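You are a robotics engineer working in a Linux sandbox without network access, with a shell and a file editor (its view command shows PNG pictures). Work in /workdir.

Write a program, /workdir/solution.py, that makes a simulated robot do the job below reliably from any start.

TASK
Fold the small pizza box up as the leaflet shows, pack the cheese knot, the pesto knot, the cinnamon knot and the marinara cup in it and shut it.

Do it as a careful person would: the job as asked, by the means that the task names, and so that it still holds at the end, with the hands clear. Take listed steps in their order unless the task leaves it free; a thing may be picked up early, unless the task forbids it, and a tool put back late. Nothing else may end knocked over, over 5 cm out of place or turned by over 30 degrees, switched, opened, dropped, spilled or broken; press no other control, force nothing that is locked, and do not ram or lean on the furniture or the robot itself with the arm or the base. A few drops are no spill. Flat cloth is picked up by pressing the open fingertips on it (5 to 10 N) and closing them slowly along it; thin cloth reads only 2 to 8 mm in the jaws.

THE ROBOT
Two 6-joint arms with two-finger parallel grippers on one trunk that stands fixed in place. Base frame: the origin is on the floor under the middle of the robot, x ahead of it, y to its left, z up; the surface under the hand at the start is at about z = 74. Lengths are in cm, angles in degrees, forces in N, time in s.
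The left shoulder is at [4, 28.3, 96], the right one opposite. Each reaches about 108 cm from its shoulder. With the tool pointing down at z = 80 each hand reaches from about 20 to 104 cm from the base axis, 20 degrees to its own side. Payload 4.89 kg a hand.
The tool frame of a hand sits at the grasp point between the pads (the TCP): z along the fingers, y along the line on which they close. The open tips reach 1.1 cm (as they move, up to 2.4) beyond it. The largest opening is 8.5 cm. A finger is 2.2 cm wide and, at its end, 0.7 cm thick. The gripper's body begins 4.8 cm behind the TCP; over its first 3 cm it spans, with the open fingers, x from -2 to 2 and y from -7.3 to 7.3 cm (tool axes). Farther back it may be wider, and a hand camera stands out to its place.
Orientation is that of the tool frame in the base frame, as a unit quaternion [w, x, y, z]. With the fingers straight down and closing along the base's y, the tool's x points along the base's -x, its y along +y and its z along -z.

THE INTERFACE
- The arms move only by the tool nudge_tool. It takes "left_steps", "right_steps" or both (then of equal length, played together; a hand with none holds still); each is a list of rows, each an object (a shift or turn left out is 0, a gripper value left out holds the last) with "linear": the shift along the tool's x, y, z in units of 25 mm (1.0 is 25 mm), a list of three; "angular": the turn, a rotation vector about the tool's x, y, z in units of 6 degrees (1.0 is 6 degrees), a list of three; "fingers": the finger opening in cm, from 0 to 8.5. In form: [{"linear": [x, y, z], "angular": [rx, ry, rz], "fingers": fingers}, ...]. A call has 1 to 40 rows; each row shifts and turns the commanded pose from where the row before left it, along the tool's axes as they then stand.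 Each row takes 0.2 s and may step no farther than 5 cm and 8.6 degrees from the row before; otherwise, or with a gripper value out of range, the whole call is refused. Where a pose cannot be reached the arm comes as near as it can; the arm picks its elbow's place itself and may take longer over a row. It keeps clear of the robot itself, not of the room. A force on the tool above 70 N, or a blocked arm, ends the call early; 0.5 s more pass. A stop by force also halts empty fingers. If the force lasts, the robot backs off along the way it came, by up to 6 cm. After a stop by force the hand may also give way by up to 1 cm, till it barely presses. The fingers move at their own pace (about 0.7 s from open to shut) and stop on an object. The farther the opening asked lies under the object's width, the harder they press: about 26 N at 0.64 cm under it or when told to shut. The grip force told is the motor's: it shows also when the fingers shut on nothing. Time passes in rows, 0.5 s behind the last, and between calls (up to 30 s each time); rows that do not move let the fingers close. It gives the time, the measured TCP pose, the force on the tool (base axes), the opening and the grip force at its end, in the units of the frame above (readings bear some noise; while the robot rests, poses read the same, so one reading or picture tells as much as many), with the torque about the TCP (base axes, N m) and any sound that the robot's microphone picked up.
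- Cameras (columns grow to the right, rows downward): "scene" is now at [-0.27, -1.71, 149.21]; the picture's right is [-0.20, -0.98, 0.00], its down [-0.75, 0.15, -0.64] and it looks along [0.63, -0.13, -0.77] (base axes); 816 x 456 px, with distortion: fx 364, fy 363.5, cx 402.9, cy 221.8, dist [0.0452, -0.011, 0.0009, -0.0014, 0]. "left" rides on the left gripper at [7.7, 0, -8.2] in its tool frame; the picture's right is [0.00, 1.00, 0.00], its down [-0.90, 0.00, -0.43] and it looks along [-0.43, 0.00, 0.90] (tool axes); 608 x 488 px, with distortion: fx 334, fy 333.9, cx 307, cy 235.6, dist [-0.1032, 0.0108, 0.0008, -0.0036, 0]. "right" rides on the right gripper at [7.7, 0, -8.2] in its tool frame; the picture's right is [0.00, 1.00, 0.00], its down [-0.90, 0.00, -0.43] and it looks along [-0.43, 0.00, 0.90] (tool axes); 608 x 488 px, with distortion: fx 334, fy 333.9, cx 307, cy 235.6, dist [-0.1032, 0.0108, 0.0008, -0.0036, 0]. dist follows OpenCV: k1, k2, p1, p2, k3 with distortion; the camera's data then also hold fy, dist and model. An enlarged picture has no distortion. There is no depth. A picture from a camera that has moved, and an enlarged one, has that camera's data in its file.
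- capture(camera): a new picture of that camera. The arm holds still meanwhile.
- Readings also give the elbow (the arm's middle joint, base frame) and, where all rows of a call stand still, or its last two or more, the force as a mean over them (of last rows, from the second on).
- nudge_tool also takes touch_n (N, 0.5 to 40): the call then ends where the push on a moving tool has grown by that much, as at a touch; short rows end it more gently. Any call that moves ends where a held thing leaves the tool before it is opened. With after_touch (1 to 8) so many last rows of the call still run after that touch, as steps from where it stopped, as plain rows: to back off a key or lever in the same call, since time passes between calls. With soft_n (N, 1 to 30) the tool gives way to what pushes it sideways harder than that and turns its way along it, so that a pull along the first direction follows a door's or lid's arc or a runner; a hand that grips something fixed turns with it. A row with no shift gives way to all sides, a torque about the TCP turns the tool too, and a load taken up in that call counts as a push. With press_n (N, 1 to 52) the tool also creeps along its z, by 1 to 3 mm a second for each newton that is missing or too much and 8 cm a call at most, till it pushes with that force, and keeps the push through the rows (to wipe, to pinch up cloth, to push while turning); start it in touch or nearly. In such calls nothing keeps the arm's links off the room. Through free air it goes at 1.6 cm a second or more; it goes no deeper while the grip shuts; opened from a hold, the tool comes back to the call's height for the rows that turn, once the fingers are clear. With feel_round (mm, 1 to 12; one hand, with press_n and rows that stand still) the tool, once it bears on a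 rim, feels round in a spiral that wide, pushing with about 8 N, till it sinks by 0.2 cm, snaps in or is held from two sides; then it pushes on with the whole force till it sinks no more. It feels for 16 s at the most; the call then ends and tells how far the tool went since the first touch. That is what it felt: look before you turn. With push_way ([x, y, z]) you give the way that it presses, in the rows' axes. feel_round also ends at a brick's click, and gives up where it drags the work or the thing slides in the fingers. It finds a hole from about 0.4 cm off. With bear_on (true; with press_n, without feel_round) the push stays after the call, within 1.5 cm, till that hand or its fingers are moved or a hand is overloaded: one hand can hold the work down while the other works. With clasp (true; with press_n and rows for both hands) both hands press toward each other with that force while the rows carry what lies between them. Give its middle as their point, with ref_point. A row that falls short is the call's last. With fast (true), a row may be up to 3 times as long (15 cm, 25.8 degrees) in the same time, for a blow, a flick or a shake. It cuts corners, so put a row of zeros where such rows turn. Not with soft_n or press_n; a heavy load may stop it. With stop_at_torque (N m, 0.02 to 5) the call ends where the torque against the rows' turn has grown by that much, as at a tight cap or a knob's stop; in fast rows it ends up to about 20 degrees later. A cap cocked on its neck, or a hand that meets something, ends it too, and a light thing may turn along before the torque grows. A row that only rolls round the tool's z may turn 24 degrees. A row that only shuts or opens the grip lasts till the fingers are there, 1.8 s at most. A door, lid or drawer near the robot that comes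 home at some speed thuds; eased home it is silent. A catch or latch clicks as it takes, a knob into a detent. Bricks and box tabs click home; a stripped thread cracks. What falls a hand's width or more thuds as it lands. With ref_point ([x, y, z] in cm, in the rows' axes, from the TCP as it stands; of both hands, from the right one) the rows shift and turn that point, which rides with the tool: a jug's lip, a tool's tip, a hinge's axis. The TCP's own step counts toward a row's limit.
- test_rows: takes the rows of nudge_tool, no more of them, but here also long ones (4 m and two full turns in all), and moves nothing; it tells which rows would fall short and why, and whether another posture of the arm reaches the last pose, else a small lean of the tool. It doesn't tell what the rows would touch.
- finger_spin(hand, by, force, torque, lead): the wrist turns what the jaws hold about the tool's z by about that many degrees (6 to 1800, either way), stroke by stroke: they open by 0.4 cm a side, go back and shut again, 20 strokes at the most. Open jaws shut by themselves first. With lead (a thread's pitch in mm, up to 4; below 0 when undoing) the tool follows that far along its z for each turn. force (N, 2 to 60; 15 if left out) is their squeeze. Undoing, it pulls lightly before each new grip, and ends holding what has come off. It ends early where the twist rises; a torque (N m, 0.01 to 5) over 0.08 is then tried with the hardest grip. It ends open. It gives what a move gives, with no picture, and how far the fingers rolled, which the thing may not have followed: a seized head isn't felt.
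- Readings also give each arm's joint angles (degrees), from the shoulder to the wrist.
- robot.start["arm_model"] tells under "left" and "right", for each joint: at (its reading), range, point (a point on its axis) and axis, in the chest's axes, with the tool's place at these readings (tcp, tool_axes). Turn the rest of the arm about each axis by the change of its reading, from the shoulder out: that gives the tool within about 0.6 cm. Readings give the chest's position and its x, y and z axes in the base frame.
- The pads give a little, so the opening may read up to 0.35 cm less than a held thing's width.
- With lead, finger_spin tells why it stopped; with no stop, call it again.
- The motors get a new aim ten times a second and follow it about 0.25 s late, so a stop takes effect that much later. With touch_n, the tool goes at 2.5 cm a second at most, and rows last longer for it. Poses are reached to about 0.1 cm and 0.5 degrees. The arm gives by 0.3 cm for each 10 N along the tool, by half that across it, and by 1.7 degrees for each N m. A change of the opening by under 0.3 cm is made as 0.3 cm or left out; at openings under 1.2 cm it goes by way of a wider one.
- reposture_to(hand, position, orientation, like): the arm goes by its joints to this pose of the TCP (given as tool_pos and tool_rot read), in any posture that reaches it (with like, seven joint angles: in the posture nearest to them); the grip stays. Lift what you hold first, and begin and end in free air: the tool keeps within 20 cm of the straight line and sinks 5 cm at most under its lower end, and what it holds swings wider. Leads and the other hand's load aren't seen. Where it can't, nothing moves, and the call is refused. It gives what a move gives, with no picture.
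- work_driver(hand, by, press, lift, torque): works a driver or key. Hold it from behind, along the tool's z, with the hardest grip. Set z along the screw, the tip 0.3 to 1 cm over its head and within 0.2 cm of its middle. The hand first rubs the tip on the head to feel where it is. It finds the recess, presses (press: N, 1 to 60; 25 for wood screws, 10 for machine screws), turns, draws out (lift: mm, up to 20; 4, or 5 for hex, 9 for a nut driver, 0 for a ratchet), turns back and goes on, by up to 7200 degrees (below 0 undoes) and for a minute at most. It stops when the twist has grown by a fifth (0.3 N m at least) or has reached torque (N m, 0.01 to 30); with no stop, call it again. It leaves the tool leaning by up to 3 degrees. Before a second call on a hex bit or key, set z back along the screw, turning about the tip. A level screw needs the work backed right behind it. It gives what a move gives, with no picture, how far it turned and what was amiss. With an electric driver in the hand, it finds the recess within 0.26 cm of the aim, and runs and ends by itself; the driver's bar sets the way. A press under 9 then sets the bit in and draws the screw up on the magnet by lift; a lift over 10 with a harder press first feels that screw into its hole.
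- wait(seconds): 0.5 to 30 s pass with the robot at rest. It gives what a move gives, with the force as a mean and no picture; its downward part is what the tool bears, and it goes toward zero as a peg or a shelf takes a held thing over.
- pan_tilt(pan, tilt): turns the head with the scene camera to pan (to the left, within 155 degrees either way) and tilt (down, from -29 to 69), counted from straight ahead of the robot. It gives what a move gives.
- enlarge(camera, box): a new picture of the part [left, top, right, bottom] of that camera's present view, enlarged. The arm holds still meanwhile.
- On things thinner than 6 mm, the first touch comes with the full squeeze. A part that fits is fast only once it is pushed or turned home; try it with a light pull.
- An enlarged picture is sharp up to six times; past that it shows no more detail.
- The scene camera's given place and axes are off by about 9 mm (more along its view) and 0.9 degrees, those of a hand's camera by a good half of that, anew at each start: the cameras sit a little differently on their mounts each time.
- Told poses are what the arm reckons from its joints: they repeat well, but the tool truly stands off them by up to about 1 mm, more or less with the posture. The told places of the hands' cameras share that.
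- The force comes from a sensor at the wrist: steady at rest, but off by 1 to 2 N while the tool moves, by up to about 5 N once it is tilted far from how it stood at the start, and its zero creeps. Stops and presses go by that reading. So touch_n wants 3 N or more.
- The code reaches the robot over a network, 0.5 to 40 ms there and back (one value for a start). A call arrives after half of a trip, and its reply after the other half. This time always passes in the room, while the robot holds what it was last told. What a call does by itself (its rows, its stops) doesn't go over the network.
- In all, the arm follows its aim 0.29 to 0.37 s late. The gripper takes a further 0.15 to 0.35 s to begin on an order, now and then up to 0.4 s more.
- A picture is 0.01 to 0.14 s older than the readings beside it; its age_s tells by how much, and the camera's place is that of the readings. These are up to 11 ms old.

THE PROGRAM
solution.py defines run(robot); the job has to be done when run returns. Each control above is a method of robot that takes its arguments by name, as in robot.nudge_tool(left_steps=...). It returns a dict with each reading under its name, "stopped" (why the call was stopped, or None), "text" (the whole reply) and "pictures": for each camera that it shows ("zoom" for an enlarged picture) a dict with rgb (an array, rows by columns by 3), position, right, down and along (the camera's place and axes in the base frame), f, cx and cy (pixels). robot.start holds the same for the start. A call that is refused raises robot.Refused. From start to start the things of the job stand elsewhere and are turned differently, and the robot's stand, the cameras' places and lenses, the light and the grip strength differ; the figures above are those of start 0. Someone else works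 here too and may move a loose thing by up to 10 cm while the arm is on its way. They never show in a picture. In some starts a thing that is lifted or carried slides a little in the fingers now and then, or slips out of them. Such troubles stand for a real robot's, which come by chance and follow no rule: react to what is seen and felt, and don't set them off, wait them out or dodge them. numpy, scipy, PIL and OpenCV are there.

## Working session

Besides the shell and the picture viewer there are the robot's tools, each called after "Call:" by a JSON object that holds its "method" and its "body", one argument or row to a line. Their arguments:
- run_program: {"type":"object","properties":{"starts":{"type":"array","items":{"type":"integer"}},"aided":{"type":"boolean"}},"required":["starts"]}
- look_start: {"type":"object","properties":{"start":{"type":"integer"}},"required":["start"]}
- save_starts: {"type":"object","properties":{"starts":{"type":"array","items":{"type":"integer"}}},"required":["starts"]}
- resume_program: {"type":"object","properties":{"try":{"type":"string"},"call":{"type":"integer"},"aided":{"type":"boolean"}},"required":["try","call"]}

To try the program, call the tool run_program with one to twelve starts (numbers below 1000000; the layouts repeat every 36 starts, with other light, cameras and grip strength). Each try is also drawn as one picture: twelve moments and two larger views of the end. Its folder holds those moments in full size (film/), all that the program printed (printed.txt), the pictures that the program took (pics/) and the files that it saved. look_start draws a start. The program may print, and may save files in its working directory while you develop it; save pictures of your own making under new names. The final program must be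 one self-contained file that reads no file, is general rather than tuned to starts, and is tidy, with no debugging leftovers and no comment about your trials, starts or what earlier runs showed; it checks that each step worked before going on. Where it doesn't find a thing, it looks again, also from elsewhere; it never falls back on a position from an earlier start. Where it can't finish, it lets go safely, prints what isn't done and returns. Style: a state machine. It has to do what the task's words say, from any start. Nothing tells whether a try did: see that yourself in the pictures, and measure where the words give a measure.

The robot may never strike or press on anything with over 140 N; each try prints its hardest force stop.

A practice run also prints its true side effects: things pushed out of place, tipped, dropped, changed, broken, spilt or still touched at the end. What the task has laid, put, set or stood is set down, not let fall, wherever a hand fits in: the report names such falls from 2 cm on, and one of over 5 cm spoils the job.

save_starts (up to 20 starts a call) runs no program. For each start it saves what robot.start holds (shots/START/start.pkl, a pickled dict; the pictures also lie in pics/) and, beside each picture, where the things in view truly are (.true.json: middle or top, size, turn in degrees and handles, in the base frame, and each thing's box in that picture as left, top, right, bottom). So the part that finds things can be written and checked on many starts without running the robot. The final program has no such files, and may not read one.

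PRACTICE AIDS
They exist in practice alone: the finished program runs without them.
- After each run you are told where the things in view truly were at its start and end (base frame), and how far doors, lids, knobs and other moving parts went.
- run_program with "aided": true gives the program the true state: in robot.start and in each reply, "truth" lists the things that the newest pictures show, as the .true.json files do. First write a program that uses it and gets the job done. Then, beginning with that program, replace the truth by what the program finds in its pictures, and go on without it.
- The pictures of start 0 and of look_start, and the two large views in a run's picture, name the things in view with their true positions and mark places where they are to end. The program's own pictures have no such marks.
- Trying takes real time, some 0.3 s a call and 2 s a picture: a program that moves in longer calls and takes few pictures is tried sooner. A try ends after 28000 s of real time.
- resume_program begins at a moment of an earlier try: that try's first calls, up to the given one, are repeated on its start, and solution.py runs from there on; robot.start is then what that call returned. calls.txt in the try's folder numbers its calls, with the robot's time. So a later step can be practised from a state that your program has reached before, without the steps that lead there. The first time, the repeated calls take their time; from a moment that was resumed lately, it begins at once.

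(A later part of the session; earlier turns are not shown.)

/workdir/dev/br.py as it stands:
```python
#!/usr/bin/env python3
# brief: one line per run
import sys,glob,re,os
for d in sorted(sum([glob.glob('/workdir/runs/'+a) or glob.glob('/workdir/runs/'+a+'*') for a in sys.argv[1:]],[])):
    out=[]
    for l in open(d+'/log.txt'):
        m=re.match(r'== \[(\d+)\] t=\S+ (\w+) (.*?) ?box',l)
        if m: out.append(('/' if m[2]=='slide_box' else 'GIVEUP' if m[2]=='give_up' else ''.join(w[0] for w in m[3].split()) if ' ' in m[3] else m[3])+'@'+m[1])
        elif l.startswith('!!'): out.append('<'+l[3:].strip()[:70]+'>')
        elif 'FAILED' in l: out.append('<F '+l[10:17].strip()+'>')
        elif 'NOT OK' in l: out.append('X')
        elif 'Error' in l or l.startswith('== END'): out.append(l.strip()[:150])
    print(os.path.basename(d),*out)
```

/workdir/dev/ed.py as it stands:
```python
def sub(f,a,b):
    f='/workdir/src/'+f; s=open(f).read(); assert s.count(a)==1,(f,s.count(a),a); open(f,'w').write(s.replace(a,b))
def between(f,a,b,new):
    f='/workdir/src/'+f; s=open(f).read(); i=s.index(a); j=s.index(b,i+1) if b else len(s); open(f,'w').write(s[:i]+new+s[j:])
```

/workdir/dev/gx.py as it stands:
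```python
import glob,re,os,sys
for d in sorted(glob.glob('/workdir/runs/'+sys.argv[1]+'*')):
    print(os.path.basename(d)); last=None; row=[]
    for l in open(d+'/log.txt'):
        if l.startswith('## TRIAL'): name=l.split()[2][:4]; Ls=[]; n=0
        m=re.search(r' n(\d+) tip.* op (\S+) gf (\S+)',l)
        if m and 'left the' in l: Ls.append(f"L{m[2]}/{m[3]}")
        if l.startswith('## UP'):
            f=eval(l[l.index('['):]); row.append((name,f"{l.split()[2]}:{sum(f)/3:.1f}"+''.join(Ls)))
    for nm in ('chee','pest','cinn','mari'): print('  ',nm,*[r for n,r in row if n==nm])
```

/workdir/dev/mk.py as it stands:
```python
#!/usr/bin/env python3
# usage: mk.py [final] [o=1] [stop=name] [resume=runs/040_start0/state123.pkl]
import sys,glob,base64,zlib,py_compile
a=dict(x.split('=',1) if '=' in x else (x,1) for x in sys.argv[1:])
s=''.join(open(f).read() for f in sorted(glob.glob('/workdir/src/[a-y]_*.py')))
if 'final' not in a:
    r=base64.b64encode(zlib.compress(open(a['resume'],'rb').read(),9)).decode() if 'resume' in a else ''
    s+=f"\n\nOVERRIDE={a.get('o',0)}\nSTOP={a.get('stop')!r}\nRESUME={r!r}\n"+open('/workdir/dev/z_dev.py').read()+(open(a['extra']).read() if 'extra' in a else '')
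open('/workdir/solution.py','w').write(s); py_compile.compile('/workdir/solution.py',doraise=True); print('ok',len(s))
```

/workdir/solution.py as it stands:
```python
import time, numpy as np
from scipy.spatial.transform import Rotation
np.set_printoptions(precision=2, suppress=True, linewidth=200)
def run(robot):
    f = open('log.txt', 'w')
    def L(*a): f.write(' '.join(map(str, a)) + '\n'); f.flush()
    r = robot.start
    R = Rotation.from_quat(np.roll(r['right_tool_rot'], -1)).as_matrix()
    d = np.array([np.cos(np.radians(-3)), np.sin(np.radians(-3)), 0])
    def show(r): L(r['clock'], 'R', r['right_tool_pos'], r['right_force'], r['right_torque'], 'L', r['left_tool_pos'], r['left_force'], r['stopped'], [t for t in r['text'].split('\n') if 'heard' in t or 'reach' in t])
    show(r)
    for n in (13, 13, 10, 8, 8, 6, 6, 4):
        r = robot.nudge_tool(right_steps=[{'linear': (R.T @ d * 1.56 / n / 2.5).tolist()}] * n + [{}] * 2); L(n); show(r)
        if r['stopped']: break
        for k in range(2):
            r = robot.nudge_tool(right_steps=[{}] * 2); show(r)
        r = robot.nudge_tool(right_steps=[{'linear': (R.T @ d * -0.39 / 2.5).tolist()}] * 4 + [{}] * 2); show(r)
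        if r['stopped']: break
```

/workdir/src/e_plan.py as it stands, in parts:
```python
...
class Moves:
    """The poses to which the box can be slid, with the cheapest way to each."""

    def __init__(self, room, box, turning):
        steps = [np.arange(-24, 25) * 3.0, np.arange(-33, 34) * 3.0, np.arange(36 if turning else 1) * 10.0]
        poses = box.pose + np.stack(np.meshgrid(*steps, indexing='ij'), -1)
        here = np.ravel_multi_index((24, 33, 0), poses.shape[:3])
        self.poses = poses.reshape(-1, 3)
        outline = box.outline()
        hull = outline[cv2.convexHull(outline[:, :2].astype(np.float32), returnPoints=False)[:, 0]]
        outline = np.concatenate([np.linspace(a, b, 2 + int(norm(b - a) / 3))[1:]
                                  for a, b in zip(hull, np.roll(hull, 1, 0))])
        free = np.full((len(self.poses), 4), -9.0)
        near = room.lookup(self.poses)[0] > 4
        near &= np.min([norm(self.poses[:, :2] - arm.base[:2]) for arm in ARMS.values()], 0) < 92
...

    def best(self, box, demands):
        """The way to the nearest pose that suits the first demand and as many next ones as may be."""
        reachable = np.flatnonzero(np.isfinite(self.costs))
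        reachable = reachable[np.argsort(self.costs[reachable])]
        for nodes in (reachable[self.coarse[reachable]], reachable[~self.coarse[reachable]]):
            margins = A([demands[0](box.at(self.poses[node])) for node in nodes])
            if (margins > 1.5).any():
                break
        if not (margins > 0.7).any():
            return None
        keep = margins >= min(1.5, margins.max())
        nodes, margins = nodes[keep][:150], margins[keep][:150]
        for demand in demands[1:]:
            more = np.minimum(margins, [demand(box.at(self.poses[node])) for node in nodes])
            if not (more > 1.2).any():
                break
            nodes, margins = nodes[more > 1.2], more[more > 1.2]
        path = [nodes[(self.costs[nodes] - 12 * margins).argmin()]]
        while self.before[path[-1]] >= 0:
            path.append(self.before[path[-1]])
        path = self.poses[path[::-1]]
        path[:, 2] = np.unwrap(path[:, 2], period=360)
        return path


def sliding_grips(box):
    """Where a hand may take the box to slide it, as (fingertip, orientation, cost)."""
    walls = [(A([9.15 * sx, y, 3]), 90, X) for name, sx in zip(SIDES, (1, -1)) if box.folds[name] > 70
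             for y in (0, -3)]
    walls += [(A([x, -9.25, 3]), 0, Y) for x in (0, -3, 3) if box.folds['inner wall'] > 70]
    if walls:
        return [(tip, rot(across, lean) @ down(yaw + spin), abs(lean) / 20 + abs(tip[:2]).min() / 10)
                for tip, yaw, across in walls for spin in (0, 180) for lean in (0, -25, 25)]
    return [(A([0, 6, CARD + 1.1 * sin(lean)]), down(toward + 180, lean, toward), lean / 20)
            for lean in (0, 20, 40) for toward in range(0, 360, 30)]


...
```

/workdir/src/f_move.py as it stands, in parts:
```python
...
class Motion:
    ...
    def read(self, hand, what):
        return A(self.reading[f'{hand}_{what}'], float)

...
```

```bash
cd /workdir && cp -r src /tmp/src_before_fallback && python3 - <<'EOF'
exec(open('dev/ed.py').read())
between('e_plan.py', '    def best(self, box, demands):', 'def sliding_grips', '''    def best(self, box, demands):
        """The way to the nearest pose that suits the first demand and as many next ones as may be."""
        reachable = np.flatnonzero(np.isfinite(self.costs))
        reachable = reachable[np.argsort(self.costs[reachable])]
        coarse, ends = self.coarse[reachable], np.empty((0, 5))
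        rounds = [(reachable[coarse], 0, 1.5), (reachable[~coarse], 0, 0.9)]
        rounds += [(reachable, A(nudge) * (1, 1, self.turning), 0.7) for nudge in self.BETWEEN]
        for nodes, nudge, enough in rounds:
            poses = self.poses[nodes] + nudge
            ends = np.r_[ends, np.c_[poses, nodes, [demands[0](box.at(pose)) for pose in poses]]]
            if (ends[:, 4] > enough).any():
                break
        else:
            return None
        ends = ends[ends[:, 4] >= min(1.5, ends[:, 4].max())][:150]
        for demand in demands[1:]:
            margins = np.minimum(ends[:, 4], [demand(box.at(end[:3])) for end in ends])
            if not (margins > 1.2).any():
                break
            ends = np.c_[ends[:, :4], margins][margins > 1.2]
        end = ends[(self.costs[ends[:, 3].astype(int)] - 12 * ends[:, 4]).argmin()]
        nodes = [int(end[3])]
        while self.before[nodes[-1]] >= 0:
            nodes.append(self.before[nodes[-1]])
        path = self.poses[nodes[::-1]]
        if (path[-1] != end[:3]).any():
            path = np.r_[path, [end[:3]]]
        path[:, 2] = np.unwrap(path[:, 2], period=360)
        return path


''')
sub('e_plan.py', '''    """The poses to which the box can be slid, with the cheapest way to each."""

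    def __init__(self, room, box, turning):
''', '''    """The poses to which the box can be slid, with the cheapest way to each."""
    BETWEEN = ((1.5, 1.5, 5), (0, 0, 5), (1.5, 1.5, 0), (1.5, 0, 0), (0, 1.5, 0))

    def __init__(self, room, box, turning):
        self.turning = turning
''')
EOF
time OMP_NUM_THREADS=1 python3 dev/mock.py 051 046 2>&1 | cut -c1-260
```

```text
   BAD raise right slack -0.2 gap 24.9 [ 0.  10.6  4.5] ['mapstar', 'one', 'run', 'raise_lid', 'go', 'go_together']
   BAD raise right slack -1.1 gap 25.3 [ 0.  10.6  4.5] ['mapstar', 'one', 'run', 'raise_lid', 'go', 'go_together']
   BAD raise right slack -2.0 gap 25.7 [ 0.  10.6  4.5] ['mapstar', 'one', 'run', 'raise_lid', 'go', 'go_together']
051_start101 ls@0 SLIDE@52 rs@71 rbe@117 lbe@158 lfe@194 rfe@231 fw@270 iw@318 lw@383 f@429 SLIDE@479 rw@510 l@562 r@591 ck@624 pk@662 ck@696 mc@725 s@754 calls 331 cpu 5
051_start102 SLIDE@0 ls@18 SLIDE@67 rs@85 rbe@129 SLIDE@161 lfe@184 lbe@219 rfe@261 SLIDE@297 fw@312 SLIDE@358 iw@386 rw@447 SLIDE@492 lw@509 f@555 SLIDE@597 l@624 r@654 ck@688 pk@718 ck@744 mc@774 s@805 calls 358 cpu 8
051_start103 ls@0 SLIDE@47 rs@68 rfe@116 rbe@147 SLIDE@183 lfe@201 lbe@238 SLIDE@270 fw@285 SLIDE@330 iw@357 rw@418 SLIDE@463 lw@479 f@531 SLIDE@578 l@607 r@638 ck@672 pk@705 ck@732 mc@760 s@791 calls 350 cpu 8
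   BAD left back ear right slack -0.3 gap 5.2 [-14.39   9.02   2.2 ] ['mapstar', 'one', 'run', 'fold_ear', 'go', 'go_together']
   BAD left back ear right slack -0.2 gap 5.2 [-14.39   9.02   2.2 ] ['mapstar', 'one', 'run', 'fold_ear', 'go', 'go_together']
051_start74 SLIDE@0 rs@18 SLIDE@69 ls@97 lfe@146 rbe@179 rfe@212 lbe@246 fw@281 iw@329 f@390 SLIDE@440 rw@459 lw@502 SLIDE@550 l@574 r@604 ck@639 pk@673 ck@704 mc@730 s@754 calls 335 cpu 7
051_start75 SLIDE@0 ls@19 SLIDE@69 rs@101 rfe@150 rbe@181 lfe@212 SLIDE@243 lbe@275 fw@311 SLIDE@356 iw@386 rw@449 f@501 SLIDE@546 lw@562 SLIDE@609 l@636 r@665 ck@700 pk@733 ck@762 mc@795 s@823 calls 354 cpu 8
051_start76 rs@0 SLIDE@48 ls@64 rfe@109 lbe@147 rbe@185 lfe@221 fw@261 SLIDE@307 iw@334 rw@398 f@441 lw@487 SLIDE@541 l@571 r@605 ck@642 pk@671 ck@701 mc@730 s@762 calls 335 cpu 7
051_start77 rs@0 SLIDE@50 ls@66 rfe@111 lfe@147 rbe@185 lbe@222 fw@259 iw@304 f@371 lw@418 SLIDE@468 rw@485 l@534 r@560 ck@596 pk@624 ck@652 mc@679 s@707 calls 323 cpu 5
051_start79 rs@0 ls@47 rbe@92 rfe@133 lbe@172 SLIDE@215 lfe@242 fw@277 iw@327 rw@389 SLIDE@439 lw@454 f@502 SLIDE@546 l@572 r@600 ck@635 pk@668 ck@695 mc@722 s@752 calls 329 cpu 7
051_start81 ls@0 SLIDE@49 rs@65 rfe@110 rbe@141 SLIDE@180 lfe@200 lbe@237 SLIDE@273 fw@289 SLIDE@338 iw@364 rw@425 f@475 SLIDE@520 lw@535 SLIDE@580 l@606 r@636 ck@671 pk@702 ck@730 mc@755 s@782 calls 350 cpu 9
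051_start82 ls@0 SLIDE@48 rs@63 rfe@110 lfe@144 lbe@181 SLIDE@217 rbe@234 fw@269 SLIDE@317 iw@344 rw@413 f@463 lw@508 SLIDE@554 l@579 r@609 ck@648 pk@678 ck@703 mc@732 s@758 calls 334 cpu 8
051_start95 ls@0 SLIDE@46 rs@72 rfe@121 lfe@161 rbe@195 lbe@229 fw@262 iw@314 rw@380 f@422 SLIDE@466 lw@496 l@540 r@566 ck@601 pk@633 ck@660 mc@694 s@718 calls 327 cpu 5
046_start1 rs@0 SLIDE@49 ls@64 rfe@110 rbe@145 lfe@184 SLIDE@226 lbe@245 fw@283 SLIDE@328 iw@353 SLIDE@418 lw@447 rw@500 SLIDE@548 f@568 SLIDE@616 l@639 r@670 ck@710 pk@742 ck@770 mc@800 s@829 calls 353 cpu 7
051_start89 ls@0 SLIDE@48 rs@68 rfe@115 rbe@146 SLIDE@177 lfe@193 lbe@231 SLIDE@266 fw@283 SLIDE@326 iw@355 rw@422 SLIDE@467 lw@486 SLIDE@534 f@551 SLIDE@604 l@628 r@657 ck@695 pk@724 ck@748 mc@773 s@798 calls 355 cpu 16
046_start10 ls@0 SLIDE@48 rs@63 rfe@110 lfe@144 lbe@181 SLIDE@216 rbe@233 fw@268 SLIDE@317 iw@344 rw@412 f@462 lw@509 SLIDE@555 l@580 r@610 ck@649 pk@679 ck@704 mc@733 s@761 calls 334 cpu 8
046_start11 rs@0 SLIDE@46 ls@73 rbe@120 rfe@158 lbe@194 SLIDE@231 lfe@254 fw@291 iw@337 SLIDE@404 rw@422 SLIDE@469 f@497 SLIDE@547 lw@564 SLIDE@614 l@643 r@676 ck@716 pk@753 ck@790 mc@825 s@864 calls 365 cpu 8
046_start14 SLIDE@0 rs@17 SLIDE@62 ls@84 rfe@128 lfe@160 rbe@192 lbe@226 fw@265 SLIDE@315 iw@335 SLIDE@400 rw@415 SLIDE@468 lw@490 f@543 l@596 r@625 ck@663 pk@690 ck@723 mc@750 s@778 calls 348 cpu 6
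046_start15 ls@0 SLIDE@49 rs@80 lfe@125 rbe@158 lbe@190 SLIDE@228 rfe@257 fw@289 iw@339 SLIDE@408 rw@428 SLIDE@475 f@491 lw@539 l@585 r@611 ck@647 pk@682 ck@713 mc@747 s@775 calls 345 cpu 7
046_start16 rs@0 SLIDE@46 ls@70 rfe@116 lfe@154 rbe@192 lbe@227 fw@266 SLIDE@318 iw@339 rw@402 SLIDE@449 lw@468 f@513 l@555 r@588 ck@626 pk@657 ck@689 mc@717 s@747 calls 337 cpu 6
046_start17 ls@0 SLIDE@48 rs@67 rfe@114 rbe@145 SLIDE@176 lfe@193 lbe@223 SLIDE@258 fw@276 SLIDE@325 iw@350 rw@415 SLIDE@462 lw@480 SLIDE@528 f@546 SLIDE@598 l@622 r@651 ck@690 pk@721 ck@750 mc@775 s@800 calls 353 cpu 11
046_start18 ls@0 SLIDE@47 rs@72 lfe@120 rbe@163 rfe@199 SLIDE@236 lbe@255 fw@297 iw@345 lw@411 SLIDE@458 rw@482 f@531 SLIDE@577 l@600 r@629 ck@665 pk@695 ck@722 mc@749 s@777 calls 342 cpu 9
046_start5 rs@0 SLIDE@51 ls@67 rfe@111 lfe@147 rbe@183 lbe@219 fw@256 iw@301 f@368 lw@415 SLIDE@467 rw@484 l@532 r@558 ck@595 pk@625 ck@651 mc@679 s@707 calls 323 cpu 6
046_start6 SLIDE@0 ls@16 SLIDE@62 rs@81 rfe@128 rbe@163 SLIDE@200 lfe@216 lbe@252 fw@287 iw@335 SLIDE@399 rw@419 SLIDE@465 f@483 lw@530 l@577 r@603 ck@636 pk@669 ck@706 mc@737 s@760 calls 351 cpu 6
046_start8 ls@0 SLIDE@45 rs@72 rfe@123 rbe@160 lbe@197 lfe@234 fw@270 SLIDE@321 iw@353 rw@420 SLIDE@468 f@486 lw@534 l@583 r@612 ck@645 pk@672 ck@708 mc@732 s@765 calls 337 cpu 6
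046_start9 ls@0 SLIDE@49 rs@65 rfe@110 rbe@141 SLIDE@180 lfe@200 lbe@238 SLIDE@273 fw@290 SLIDE@338 iw@365 rw@425 f@476 SLIDE@521 lw@537 SLIDE@581 l@608 r@638 ck@672 pk@704 ck@732 mc@757 s@786 calls 350 cpu 10
real	1m38.282s
user	3m8.028s
sys	0m1.249s
```

```bash
cd /workdir && (OMP_NUM_THREADS=1 python3 dev/mock.py 044 045 047 048 049 050 2>&1 | cut -c1-200 | grep -v "^0.*s@[0-9]* calls" ; echo done) ; python3 dev/br.py 050 051 | cut -c1-420; ls runs | tail -30 | tr '\n' ' '
```

```text
044_start30 SLIDE@0 ls@18 SLIDE@67 rs@87 rfe@137 rbe@176 SLIDE@212 lfe@229 lbe@266 SLIDE@301 fw@318 SLIDE@368 iw@394 rw@455 SLIDE@501 lw@517 f@562 SLIDE@608 l@638 r@668 ck@702 pk@734 ck@762 mc@789 s@8
   BAD raise right slack -0.2 gap 24.1 [-0.  10.6  4.5] ['mapstar', 'one', 'run', 'raise_lid', 'go', 'go_together']
   BAD raise right slack -1.1 gap 24.8 [-0.  10.6  4.5] ['mapstar', 'one', 'run', 'raise_lid', 'go', 'go_together']
   BAD raise right slack -2.0 gap 25.4 [-0.  10.6  4.5] ['mapstar', 'one', 'run', 'raise_lid', 'go', 'go_together']
050_start26 SLIDE@0 rs@17 SLIDE@66 ls@82 rbe@126 lfe@163 rfe@204 SLIDE@239 lbe@258 fw@295 SLIDE@340 iw@365 SLIDE@431 rw@447 lw@492 SLIDE@542 f@560 l@607 r@634 SLIDE@669 ck@686 pk@716 ck@750 mc@774 s@7
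done
050_start19 ls@25 /@54 rs@64 rfe@90 lfe@107 rbe@124 lbe@142 fw@160 /@183 iw@193 <roll front: something is in the way of the fingers> iw@234 lw@257 flap@285 rw@309 /@336 lift@347 raise@364 ck@380 pk@409 ck@436 mc@460 shut@479 == END t=1174.1 calls 501 cpu 22 [  76.4  -25.3 -177. ] FW=89 WT=87 IW=93 LID=92 FLAP=88 RFE=90 LS=90 LW=92 LFE=90 LBE=91
050_start20 rs@26 /@52 ls@63 rfe@92 lfe@110 lbe@128 rbe@146 fw@164 iw@189 flap@228 /@252 rw@262 lw@292 lift@317 /@335 raise@345 ck@360 pk@383 ck@414 mc@443 shut@464 == END t=1097.3 calls 487 cpu 23 [  58.3    1.3 -147. ] FW=90 WT=81 IW=98 BW=89 LID=94 FLAP=86 RS=90 RW=92 RFE=90 RBE=90
050_start21 rs@25 /@50 ls@59 lfe@83 rbe@102 lbe@120 rfe@138 fw@156 /@184 iw@194 flap@233 rw@257 /@280 lw@290 lift@318 raise@335 ck@351 pk@381 ck@404 mc@427 shut@447 == END t=1045.2 calls 469 cpu 20 [ 68.3 -18.2 167. ] FW=89 WT=88 IW=91 LID=92 FLAP=88 RS=90 RW=92 RFE=90 RBE=92 LFE=90
050_start22 rs@24 /@49 ls@58 lbe@81 lfe@99 rbe@116 rfe@134 fw@152 /@176 iw@187 rw@226 flap@250 /@275 lw@286 lift@309 raise@326 ck@342 pk@366 ck@392 mc@418 shut@437 == END t=1098.0 calls 460 cpu 19 [  70.3   -9.8 -166. ] FW=89 WT=88 IW=91 BW=89 LID=93 FLAP=87 RS=90 RW=92 RFE=90 RBE=92
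050_start24 ls@25 /@48 rs@57 rfe@82 lfe@99 rbe@117 /@135 lbe@145 fw@163 iw@186 flap@225 /@249 rw@260 lw@285 lift@309 raise@327 ck@343 pk@367 ck@392 mc@413 /@435 shut@446 == END t=1139.4 calls 468 cpu 21 [ 74.3  -6.2 179. ] FW=90 WT=85 IW=94 LID=92 FLAP=88 RS=90 RW=91 RFE=90 LFE=90
050_start26 /@26 rs@37 /@62 ls@71 lfe@94 rbe@112 rfe@130 lbe@148 /@166 fw@175 /@199 iw@210 /@250 rw@259 /@285 lw@295 flap@320 /@344 lift@354 raise@371 ck@387 pk@410 ck@432 mc@456 shut@478 == END t=1174.2 calls 500 cpu 24 [ 74.4  -7.1 168. ] FW=90 WT=82 IW=97 LID=92 FLAP=88 RS=90 RW=91 RFE=90 RBE=92 LFE=90
050_start27 ls@25 /@49 rs@60 rfe@87 lbe@105 lfe@123 rbe@141 /@158 fw@167 iw@192 flap@232 lw@256 /@281 rw@291 lift@315 raise@333 ck@349 pk@374 ck@395 mc@418 /@438 shut@449 == END t=1129.9 calls 473 cpu 20 [  77.3   -6.2 -164. ] FW=89 WT=86 IW=93 BW=89 LID=93 FLAP=87 RS=90 RW=92 RFE=90 RBE=92
050_start28 rs@22 /@53 ls@64 rfe@98 lfe@115 lbe@132 rbe@150 fw@168 iw@192 /@231 rw@240 /@269 lw@279 flap@307 /@330 lift@341 raise@358 ck@374 pk@399 ck@423 mc@443 shut@466 == END t=1135.1 calls 489 cpu 21 [  68.4   -9.4 -160. ] FW=89 WT=88 IW=91 BW=88 LID=92 FLAP=88 RS=91 RW=91 RFE=90 RBE=91
050_start32 ls@25 /@49 rs@59 rbe@85 lbe@103 rfe@121 /@139 lfe@149 fw@167 iw@190 rw@229 flap@253 /@278 lw@289 lift@312 raise@329 ck@344 pk@371 ck@399 mc@424 shut@447 == END t=1137.8 calls 470 cpu 19 [  67.9   -1.5 -165. ] FW=89 WT=88 IW=91 BW=89 LID=93 FLAP=87 RS=90 RW=91 RFE=90 RBE=94
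050_start33 /@27 rs@38 /@62 ls@72 rfe@96 lbe@115 rbe@133 lfe@151 fw@168 iw@191 /@231 flap@242 lw@267 rw@291 /@315 lift@327 raise@344 ck@359 pk@385 ck@410 mc@430 shut@451 == END t=1122.6 calls 474 cpu 21 [  69.3   -3.5 -148. ] FW=90 WT=87 IW=92 BW=89 LID=93 FLAP=88 RS=91 RW=92 RFE=90 RBE=92
050_start34 ls@25 <fold panel: stopped in row 6 (left hand): the force on the tool passed> ls@41 rs@65 rfe@90 lfe@107 rbe@125 lbe@143 fw@161 /@184 iw@194 lw@232 flap@261 rw@287 /@310 lift@321 raise@338 ck@353 pk@375 ck@407 mc@434 shut@458 == END t=1102.2 calls 480 cpu 21 [ 69.3 -14.9  52. ] FW=89 WT=89 IW=90 LID=93 FLAP=87 RS=90 RW=92 RFE=90 RBE=93 LFE=90
050_start35 rs@26 /@52 ls@63 rbe@88 lfe@106 lbe@124 rfe@142 fw@160 iw@184 /@223 rw@234 lw@259 flap@283 /@307 lift@318 raise@336 ck@352 pk@381 ck@409 mc@432 shut@453 == END t=1090.0 calls 475 cpu 24 [ 78.7  -5.4 174. ] FW=90 WT=86 IW=93 LID=92 FLAP=88 RS=90 RW=91 RFE=90 LFE=90
051_start101 ls@24 /@48 rs@59 rbe@83 rfe@100 lfe@118 lbe@136 fw@154 iw@178 lw@218 flap@242 /@268 rw@280 lift@305 raise@322 ck@337 pk@365 ck@391 mc@414 shut@433 == END t=1091.7 calls 456 cpu 17 [  62.9    4.6 -150. ] FW=89 WT=90 IW=89 BW=90 LID=92 FLAP=88 RS=90 RW=91 RFE=90 RBE=93
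051_start102 /@21 ls@32 /@57 rs@67 rbe@91 rfe@109 /@126 lfe@135 lbe@152 fw@170 /@192 iw@203 rw@240 flap@264 X flap@288 <fold panel: an arm fell short of its pose> /@291 flap@300 lw@318 <fold panel: stopped in row 6 (right hand): the force on the tool passe> lw@333 <fold panel: stopped in row 6 (right hand): the force on the tool passe> /@348 lw@359 lift@383 /@401 raise@411 ck@427 pk@453 ck@473 mc@496 shut@518 == END 
051_start103 ls@27 /@56 rs@66 rfe@90 rbe@107 /@125 lfe@134 lbe@151 /@169 fw@179 iw@203 flap@241 rw@265 /@288 lw@297 <fold panel: stopped in row 1 (right hand): the force on the tool passe> lw@316 /@341 lift@351 raise@368 ck@383 pk@410 ck@430 mc@455 shut@474 == END t=1160.2 calls 496 cpu 22 [ 42.4 -51.8 152. ] FW=90 WT=93 IW=86 LID=92 FLAP=88 RFE=90 LS=90 LW=92 LFE=90 LBE=92
051_start74 /@19 rs@30 ls@56 /@79 rfe@89 rbe@106 lbe@123 lfe@140 /@157 fw@168 iw@192 flap@229 rw@253 /@278 lw@287 /@311 lift@321 raise@338 ck@354 pk@375 ck@401 mc@423 shut@441 == END t=1116.9 calls 463 cpu 21 [ 42.2 -48.6 148. ] FW=89 WT=91 IW=88 LID=94 FLAP=86 LS=90 LW=90 LFE=90 LBE=93
051_start75 /@21 ls@32 /@56 rs@65 rfe@91 rbe@108 /@126 lfe@136 lbe@153 fw@170 iw@193 rw@230 /@254 flap@263 lw@288 <fold panel: stopped in row 5 (right hand): the force on the tool passe> lw@303 <fold panel: stopped in row 6 (right hand): the force on the tool passe> /@318 lw@327 /@353 lift@363 raise@380 ck@395 pk@424 ck@451 mc@473 shut@498 == END t=1230.0 calls 520 cpu 23 [  45.2  -49.6 -158. ] FW=90 WT=93 IW=86 LID=
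051_start76 rs@23 /@49 ls@58 rfe@81 lfe@98 lbe@115 rbe@133 fw@151 /@173 iw@184 flap@222 rw@247 /@270 lw@281 lift@305 raise@322 ck@338 pk@363 ck@388 mc@411 shut@434 == END t=1099.1 calls 456 cpu 18 [ 72.4 -10.9 170. ] FW=89 WT=91 IW=88 LID=92 FLAP=87 RS=90 RW=91 RFE=90 LFE=90
051_start77 rs@23 /@49 ls@58 rfe@86 lfe@104 rbe@122 lbe@140 fw@158 iw@182 flap@220 lw@243 /@271 rw@281 lift@305 raise@322 /@338 ck@348 pk@373 X pk@394 ck@416 mc@443 shut@462 == END t=1100.7 calls 484 cpu 22 [  70.1   -8.3 -173. ] FW=89 WT=90 IW=89 LID=94 FLAP=86 RS=90 RW=91 RFE=90 RBE=93 LFE=90
051_start79 rs@24 ls@49 rbe@74 rfe@92 lbe@109 /@127 lfe@137 fw@154 iw@181 rw@218 /@247 lw@256 flap@282 lift@309 /@327 raise@337 ck@352 pk@374 ck@396 mc@416 shut@437 == END t=1119.0 calls 460 cpu 20 [ 43.6 -47.6  31. ] FW=90 WT=93 IW=86 BW=88 LID=92 FLAP=87 RS=90 RW=93 RFE=90 RBE=93
051_start81 ls@23 /@48 rs@57 /@81 lfe@91 rbe@108 lbe@125 rfe@142 /@162 fw@173 <crease front: stopped in row 4 (right hand): the force on the tool pas> fw@196 /@218 iw@229 rw@266 flap@294 /@318 lw@327 /@355 lift@366 raise@383 ck@398 pk@424 ck@447 mc@472 shut@493 == END t=1187.7 calls 515 cpu 22 [ 44.1 -50.4 164. ] FW=90 WT=93 IW=86 LID=94 FLAP=86 LS=91 LW=93 LFE=90 LBE=93
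051_start82 ls@27 /@50 rs@59 rfe@83 rbe@100 /@118 lfe@127 lbe@144 fw@162 /@184 iw@195 lw@232 flap@256 rw@280 /@304 lift@314 raise@331 ck@347 pk@367 ck@386 mc@416 shut@434 == END t=1094.9 calls 456 cpu 21 [  44.3  -47.1 -158. ] FW=90 WT=93 IW=86 LID=93 FLAP=87 RFE=90 LS=90 LW=91 LFE=90
051_start89 ls@21 /@45 rs@55 rfe@84 rbe@101 /@119 lfe@128 lbe@145 /@162 fw@171 /@195 iw@206 rw@244 lw@271 /@295 flap@304 /@329 lift@339 raise@356 ck@371 pk@399 ck@421 mc@451 shut@470 == END t=1136.9 calls 492 cpu 27 [  42.9  -54.  -165. ] FW=90 WT=93 IW=87 LID=92 FLAP=87 RFE=90 LS=90 LW=91 LFE=90
051_start95 ls@22 /@46 rs@56 rfe@79 lfe@97 rbe@115 lbe@132 fw@149 iw@173 rw@212 flap@239 /@263 lw@274 lift@298 raise@315 ck@331 pk@358 ck@384 X ck@406 mc@427 X mc@446 shut@465 == END t=1081.2 calls 487 cpu 18 [ 73.7 -15.9 157. ] FW=89 WT=90 IW=89 LID=92 FLAP=88 RS=90 RW=92 RFE=90 LFE=90
050_start22 050_start24 050_start26 050_start27 050_start28 050_start32 050_start33 050_start34 050_start35 051_start101 051_start102 051_start103 051_start74 051_start75 051_start76 051_start77 051_start79 051_start81 051_start82 051_start89 051_start95 052_start89 053_start0 053_start1 053_start16 053_start18 053_start89 054_start102 055_start102 056_start102 
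```

```bash
cd /workdir && cat > dev/x_repick.py <<'EOF'

_j2 = Job.judge
FORCED = set()
def judge2(self, worked):
    if self.task.name in THINGS and self.task.name not in FORCED:
        FORCED.add(self.task.name); worked = False
    return _j2(self, worked)
Job.judge = judge2
EOF
ls runs/051_start76/ | tr '\n' ' '; python3 dev/mk.py o=0 resume=runs/051_start76/state338.pkl extra=dev/x_repick.py
```

```text
calls.txt film film.png log.txt looks.pkl pics printed.txt solution.py state115.pkl state133.pkl state151.pkl state173.pkl state184.pkl state222.pkl state23.pkl state247.pkl state270.pkl state281.pkl state305.pkl state322.pkl state338.pkl state363.pkl state388.pkl state411.pkl state434.pkl state455.pkl state49.pkl state58.pkl state81.pkl state98.pkl ok 240172
```

Call:
{"method": "resume_program", "body": {
  "try": "051_start76",
  "call": 338,
  "aided": true
}}

```text
start 76: the program ran to its end; ended at 1253 s after 198 calls; force stops 0; side effects: none; picture: runs/057_start76/film.png
truly, at the start (base frame, cm): small pizza box middle [79.4, -19.2, 74.1], turned 178.0 degrees; cheese knot middle [72.0, 12.1, 75.7], turned 6.0 degrees; small pizza box inside top [79.4, -19.4, 74.3], turned 178.0 degrees; pesto knot middle [80.4, 12.9, 75.7], turned 56.0 degrees; cinnamon knot middle [71.2, 20.5, 75.7], turned 106.0 degrees; marinara cup middle [79.6, 21.3, 75.7], turned 6.0 degrees; small pizza box right back ear middle [67.3, -31.0, 74.1], turned to 0.0 degrees (shut 90.0, open 0.0); small pizza box right side middle [67.7, -18.8, 74.1], turned to 0.0 degrees (shut 90.0, open 0.0); small pizza box right lid wing middle [67.9, -43.1, 74.1], turned to 0.0 degrees (shut 90.0, open 0.0); small pizza box back wall middle [79.0, -31.4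, 74.1], turned to -0.0 degrees (shut 90.0, open 0.0); order tray middle [75.8, 16.7, 74.6], turned 6.0 degrees; small pizza box lid middle [78.6, -43.1, 74.1], turned to 0.0 degrees (shut 90.0, open 0.0); small pizza box right front ear middle [68.1, -6.6, 74.1], turned to -0.0 degrees (shut 90.0, open 0.0); small pizza box front wall middle [79.8, -7.0, 74.1], turned to -0.0 degrees (shut 90.0, open 0.0); small pizza box left back ear middle [90.7, -31.7, 74.1], turned to 0.0 degrees (shut 90.0, open 0.0); small pizza box left side middle [91.1, -19.6, 74.1], turned to 0.0 degrees (shut 90.0, open 0.0)
truly, at the end (base frame, cm): small pizza box middle [72.4, -10.8, 74.1], turned 170.0 degrees; cheese knot middle [68.2, -14.1, 75.6], turned 31.0 degrees; small pizza box inside top [72.4, -11.0, 74.3], turned 170.0 degrees; pesto knot middle [74.8, -15.1, 75.6], turned 63.0 degrees; cinnamon knot middle [69.6, -7.0, 75.6], turned 112.0 degrees; marinara cup middle [76.2, -8.5, 75.6], turned 15.0 degrees; small pizza box wall top middle [74.0, -1.6, 79.2], turned to 90.7 degrees (shut 90.0, open 0.0); small pizza box front wall middle [74.0, -1.3, 76.7], turned to 89.4 degrees (shut 90.0, open 0.0); small pizza box inner wall middle [73.9, -2.0, 76.7], turned to 88.5 degrees (shut 90.0, open 0.0); order tray middle [75.8, 16.7, 74.6], turned 6.0 degrees; small pizza box lid flap middle [73.9, -2.4, 76.5], turned to 86.3 degrees (shut 90.0, open 0.0); small pizza box lid middle [72.3, -11.4, 78.9], turned to 93.6 degrees (shut 90.0, open 0.0); small pizza box right lid wing middle [63.8, -9.7, 76.9], turned to 91.1 degrees (shut 90.0, open 0.0); small pizza box right side middle [63.4, -9.2, 76.7], turned to 90.0 degrees (shut 90.0, open 0.0); small pizza box right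 back ear middle [64.6, -18.8, 76.7], turned to 92.8 degrees (shut 90.0, open 0.0); small pizza box back wall middle [70.7, -20.4, 76.7], turned to 88.5 degrees (shut 90.0, open 0.0)
truly, parts that move: small pizza box right back ear turns from 90 (shut) to 0 (open) degrees: 0 at the start, -62.2 to 164.2 on the way, 92.8 at the end; small pizza box right side turns from 90 (shut) to 0 (open) degrees: 0 at the start, 0 to 155.9 on the way, 90 at the end; small pizza box right lid wing turns from 90 (shut) to 0 (open) degrees: 0 at the start, 0 to 157 on the way, 91.1 at the end; small pizza box back wall turns from 90 (shut) to 0 (open) degrees: -0 at the start, -2.4 to 90.5 on the way, 88.5 at the end; small pizza box lid turns from 90 (shut) to 0 (open) degrees: 0 at the start, 0 to 93.6 on the way, 93.6 at the end; small pizza box right front ear turns from 90 (shut) to 0 (open) degrees: -0 at the start, -62.2 to 166 on the way, 89.6 at the end; small pizza box front wall turns from 90 (shut) to 0 (open) degrees: -0 at the start, -0.3 to 90 on the way, 89.4 at the end; small pizza box left back ear turns from 90 (shut) to 0 (open) degrees: 0 at the start, -63.5 to 160.7 on the way, 90.7 at the end
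```

```bash
cd /workdir && python3 dev/br.py 057; cat dev/lg.sh; grep -v "^  \[" runs/057_start76/log.txt | cut -c1-160; python3 dev/gx.py 057 2>&1 | head -20
```

```text
057_start76 ck@0 X ck@24 pk@43 X pk@69 ck@92 X ck@119 mc@143 X mc@160 shut@176 == END t=1252.5 calls 198 cpu 6 [ 72.4 -10.8 170. ] FW=89 WT=91 IW=88 LID=94 FLAP=86 RS=90 RW=91 RFE=90 LFE=90
#!/bin/bash
# summary of logs: lg.sh 041 [pattern] [width]; exact folder name wins over a prefix
ds=/workdir/runs/$1; [ -d $ds ] || ds=$(ls -d /workdir/runs/$1*)
for d in $ds; do echo "#### $(basename $d)"; grep -E "${2:-^==|^!!|^ ~|^ things|Error|^Traceback|File}" $d/log.txt | sed -E 's/ +/ /g; s/\[ /[/g' | cut -c1-${3:-170}; done
== [0] t=828.5 pack cheese knot box [ 72.21 -11.12 169.84]
 ~ [25] inspect err [ 0.08  0.31 -0.06] 
 ~ judge cheese knot NOT OK
== [24] t=883.5 pack cheese knot box [ 72.17 -11.19 169.94]
 ~ [44] inspect err [ 0.09  0.29 -0.05] 
 ~ judge cheese knot ok
== [43] t=923.4 pack pesto knot box [ 72.17 -11.17 169.95]
 ~ [70] inspect err [ 0.09  0.33 -0.12] 
 ~ judge pesto knot NOT OK
== [69] t=977.5 pack pesto knot box [ 72.16 -11.21 169.88]
 ~ [93] inspect err [0.09 0.14 0.07] 
 ~ judge pesto knot ok
== [92] t=1020.1 pack cinnamon knot box [ 72.19 -11.02 170.07]
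 ~ [120] inspect err [0.11 0.12 0.09] 
 ~ judge cinnamon knot NOT OK
== [119] t=1079.8 pack cinnamon knot box [ 72.17 -11.   170.09]
 ~ [144] inspect err [ 0.09  0.3  -0.1 ] 
 ~ judge cinnamon knot ok
== [143] t=1128.5 pack marinara cup box [ 72.16 -11.18 169.9 ]
 ~ [161] inspect err [ 0.09  0.31 -0.09] 
 ~ judge marinara cup NOT OK
== [160] t=1165.2 pack marinara cup box [ 72.16 -11.19 169.91]
 ~ [177] inspect err [ 0.08  0.3  -0.1 ] 
 ~ judge marinara cup ok
== [176] t=1195.7 shut shut box [ 72.17 -11.18 169.9 ]
 ~ [181] locate err [-0.09  0.16 -0.19] 
 ~ [198] inspect err [ 0.16  0.13 -0.1 ] BW 87/88 LID 88/94
 ~ judge shut ok
== END t=1252.5 calls 198 cpu 6 [ 72.4 -10.8 170. ] FW=89 WT=91 IW=88 LID=94 FLAP=86 RS=90 RW=91 RFE=90 LFE=90
057_start76
Traceback (most recent call last):
  File "/workdir/dev/gx.py", line 7, in <module>
    if m and 'left the' in l: Ls.append(f"L{m[2]}/{m[3]}")
                              ^^
NameError: name 'Ls' is not defined. Did you mean: 'os'?
```

View /workdir/runs/057_start76/film.png

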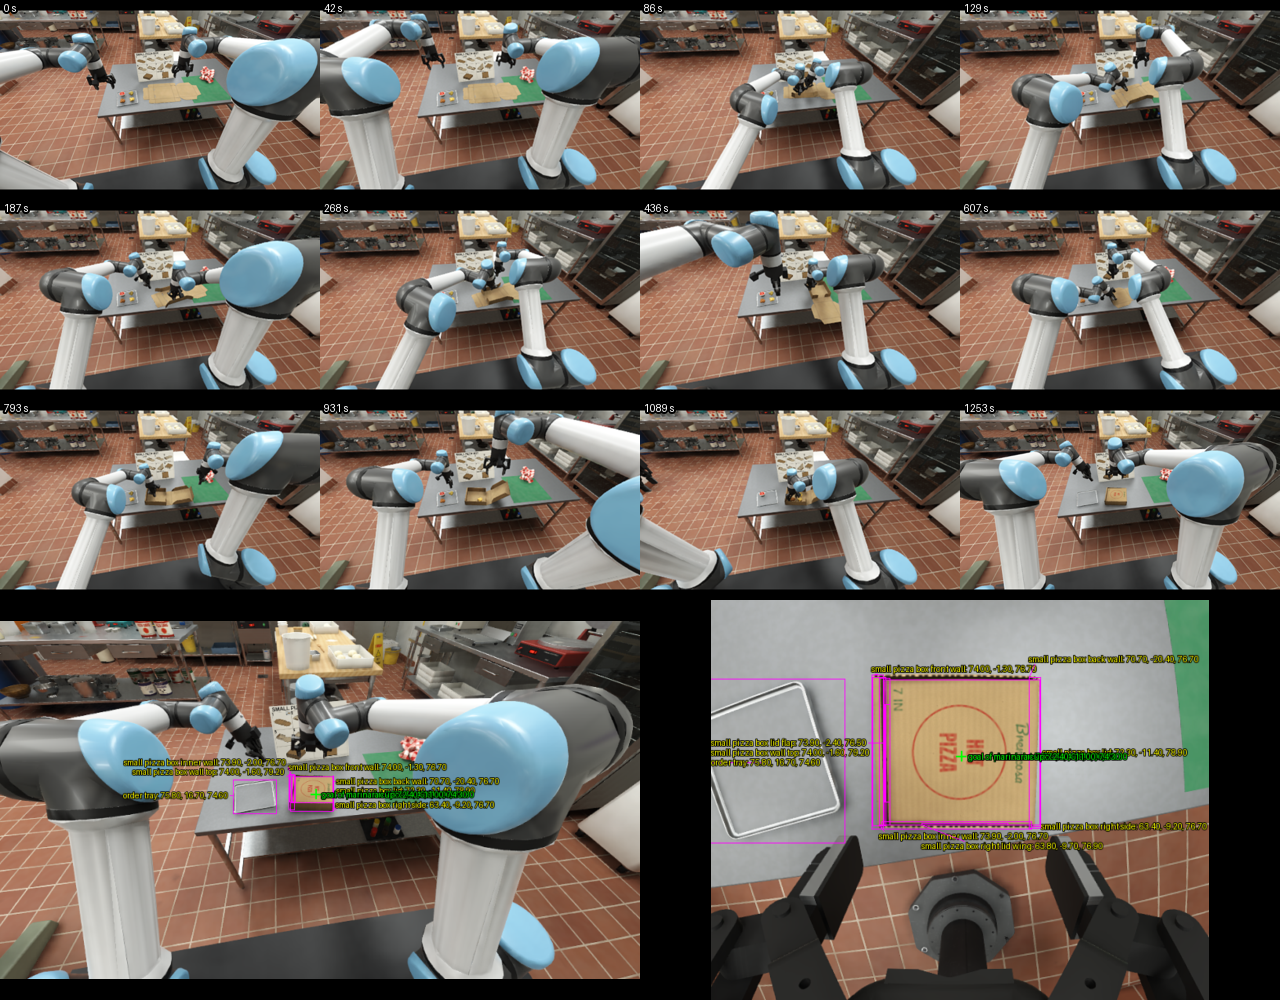

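```bash
cd /workdir && awk 'length>110{print FILENAME":"FNR": "$0}' src/*.py; python3 -m pyflakes --version 2>&1; python3 -m pycodestyle --version 2>&1; awk 'length>100' src/*.py | wc -l
```

```text
src/c_see.py:229:                 cv2.fillConvexPoly(shape, np.round(view.project(guess.corners(name)) * 8).astype(np.int32), 1, shift=4)
src/c_see.py:246:                 trials = [best, *np.clip(best + step * A(list(product((0, -1, 1), repeat=len(names)))), low, high)]
src/e_plan.py:282:     lowest = heights[np.where(clear.all(1), 0, np.minimum(len(heights) - clear[:, ::-1].argmin(1), len(heights) - 1))]
src/e_plan.py:318:             poses = [[gripping(place + share * (target - place) + height * UP, first + share * (then - first), lean, back)
src/e_plan.py:352:             [lift_task()], [raise_task()], *([Packing(name, slot, places)] for name, slot in zip(THINGS, SLOTS)), [shut_task()]]
src/e_plan.py:452:                 plans.append((cost - count - min(margin[:count].min(), 3) / 3, hand, p[:count], turned[:count]))
src/f_move.py:54:         self.gaps = np.minimum(np.minimum.outer(left, right), ball_gap(self.shapes[0][:, None], self.shapes[1]) - 1)
src/f_move.py:70:         least = np.minimum(np.minimum(self.gaps[before] + along, self.gaps[after] + along[::-1]) - 0.4, self.WIDE)
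src/f_move.py:71:         return (clearance > least).all() and (ball_gap(balls, self.shapes[1 - arm][before[1 - arm]]) - 1 > least).all()
src/f_move.py:99:                         heapq.heappush(queue, (cost + effort + 1.3 * left[after], cost + effort, after, pair, arm))
src/f_move.py:162:                     return self.go_together({hand: path[min(done + 1, count):] for hand, path in paths.items()},
src/f_move.py:206:         way = [Pose(p + R[:, 2] / R[2, 2] * lift, R) for lift in np.arange(0.5, height - self.tip(hand)[2] + 0.5, 0.5)]
src/f_move.py:228:             fine = ball_gap(shapes[:, None], others[1:2] if sweep is None else np.r_[others[1:2], sweep]).min(1) > 4
src/f_move.py:236:             self.follow(hand, np.concatenate([path for _, path in legs]), goals[hand].fingers if hand in goals else None)
src/f_move.py:273:                         if min(slack, self.room.clearance(balls), (self.box.distance(balls) - RADII).min()) > 1.5:
src/f_move.py:274:                             cost = 25 * rank + 12 * (lean + more) + abs(q - now).max() + 2 * norm(p - arm.base)
src/f_move.py:286:         return {name: 8 if name in FRONT else 3 for name, fold in self.box.folds.items() if abs(fold) > 5 and name not in self.locked}
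src/f_move.py:303:         for turns, distance in (((0, 180, 30, 210, -30, 150, 60, 240, -60, 120), 38), ((90, 270, 60, 240), 46)):
src/g_job.py:51:                 self.views += self.view_of(under[hand] + (ahead, aside * ARMS[hand].side, 0), 52, [180], [hand])
src/g_job.py:63:         self.box, share, _ = fit_box(self.views, box, slide=(3, 5), calibrate=True, reaches=(20, 14, 8, 5, 3, 3))
src/g_job.py:212:             self.go(hand, [at(np.sqrt(reach ** 2 - height ** 2) - push, height) for height in heights], step=1)
src/g_job.py:291:         self.go(hand, [astride(y, z, 4.5, 20) for y, z in ((-13.5, 3.8), (-10.5, 5.3), (-9, 5.7), (-5.8, 5.5))],
src/g_job.py:297:         for lean, y, z, squeeze in ((8, -7.0, 2.3, 0), (16, -6.9, 1.8, 0), (24, -6.9, 1.3, 0), (30, -7.0, 1.05, 0),
src/g_job.py:300:             self.go(hand, [self.at(tip, tilt @ R, max(0, opening - squeeze))], turn=3, rest=4 if squeeze else 2)
src/g_job.py:358:         self.go(hand, [self.at(lid_arc(swing), down(90)) for swing in (9, 14, 20, 26, 32, 40, 50, 60, 70, 80, 90)],
src/g_job.py:365:         self.go(hand, [self.at((0, y, z), BACK_PUSH) for y, z in ((13.9, 18), (13.4, 10), (12.6, 6), (10.6, 4.5))],
src/g_job.py:407:         names, middles = (THINGS[3:], cups) if sought == THINGS[3] else (THINGS[:3], [knot[0] for knot in knots])
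python3.13: No module named pyflakes
python3.13: No module named pycodestyle
114
```

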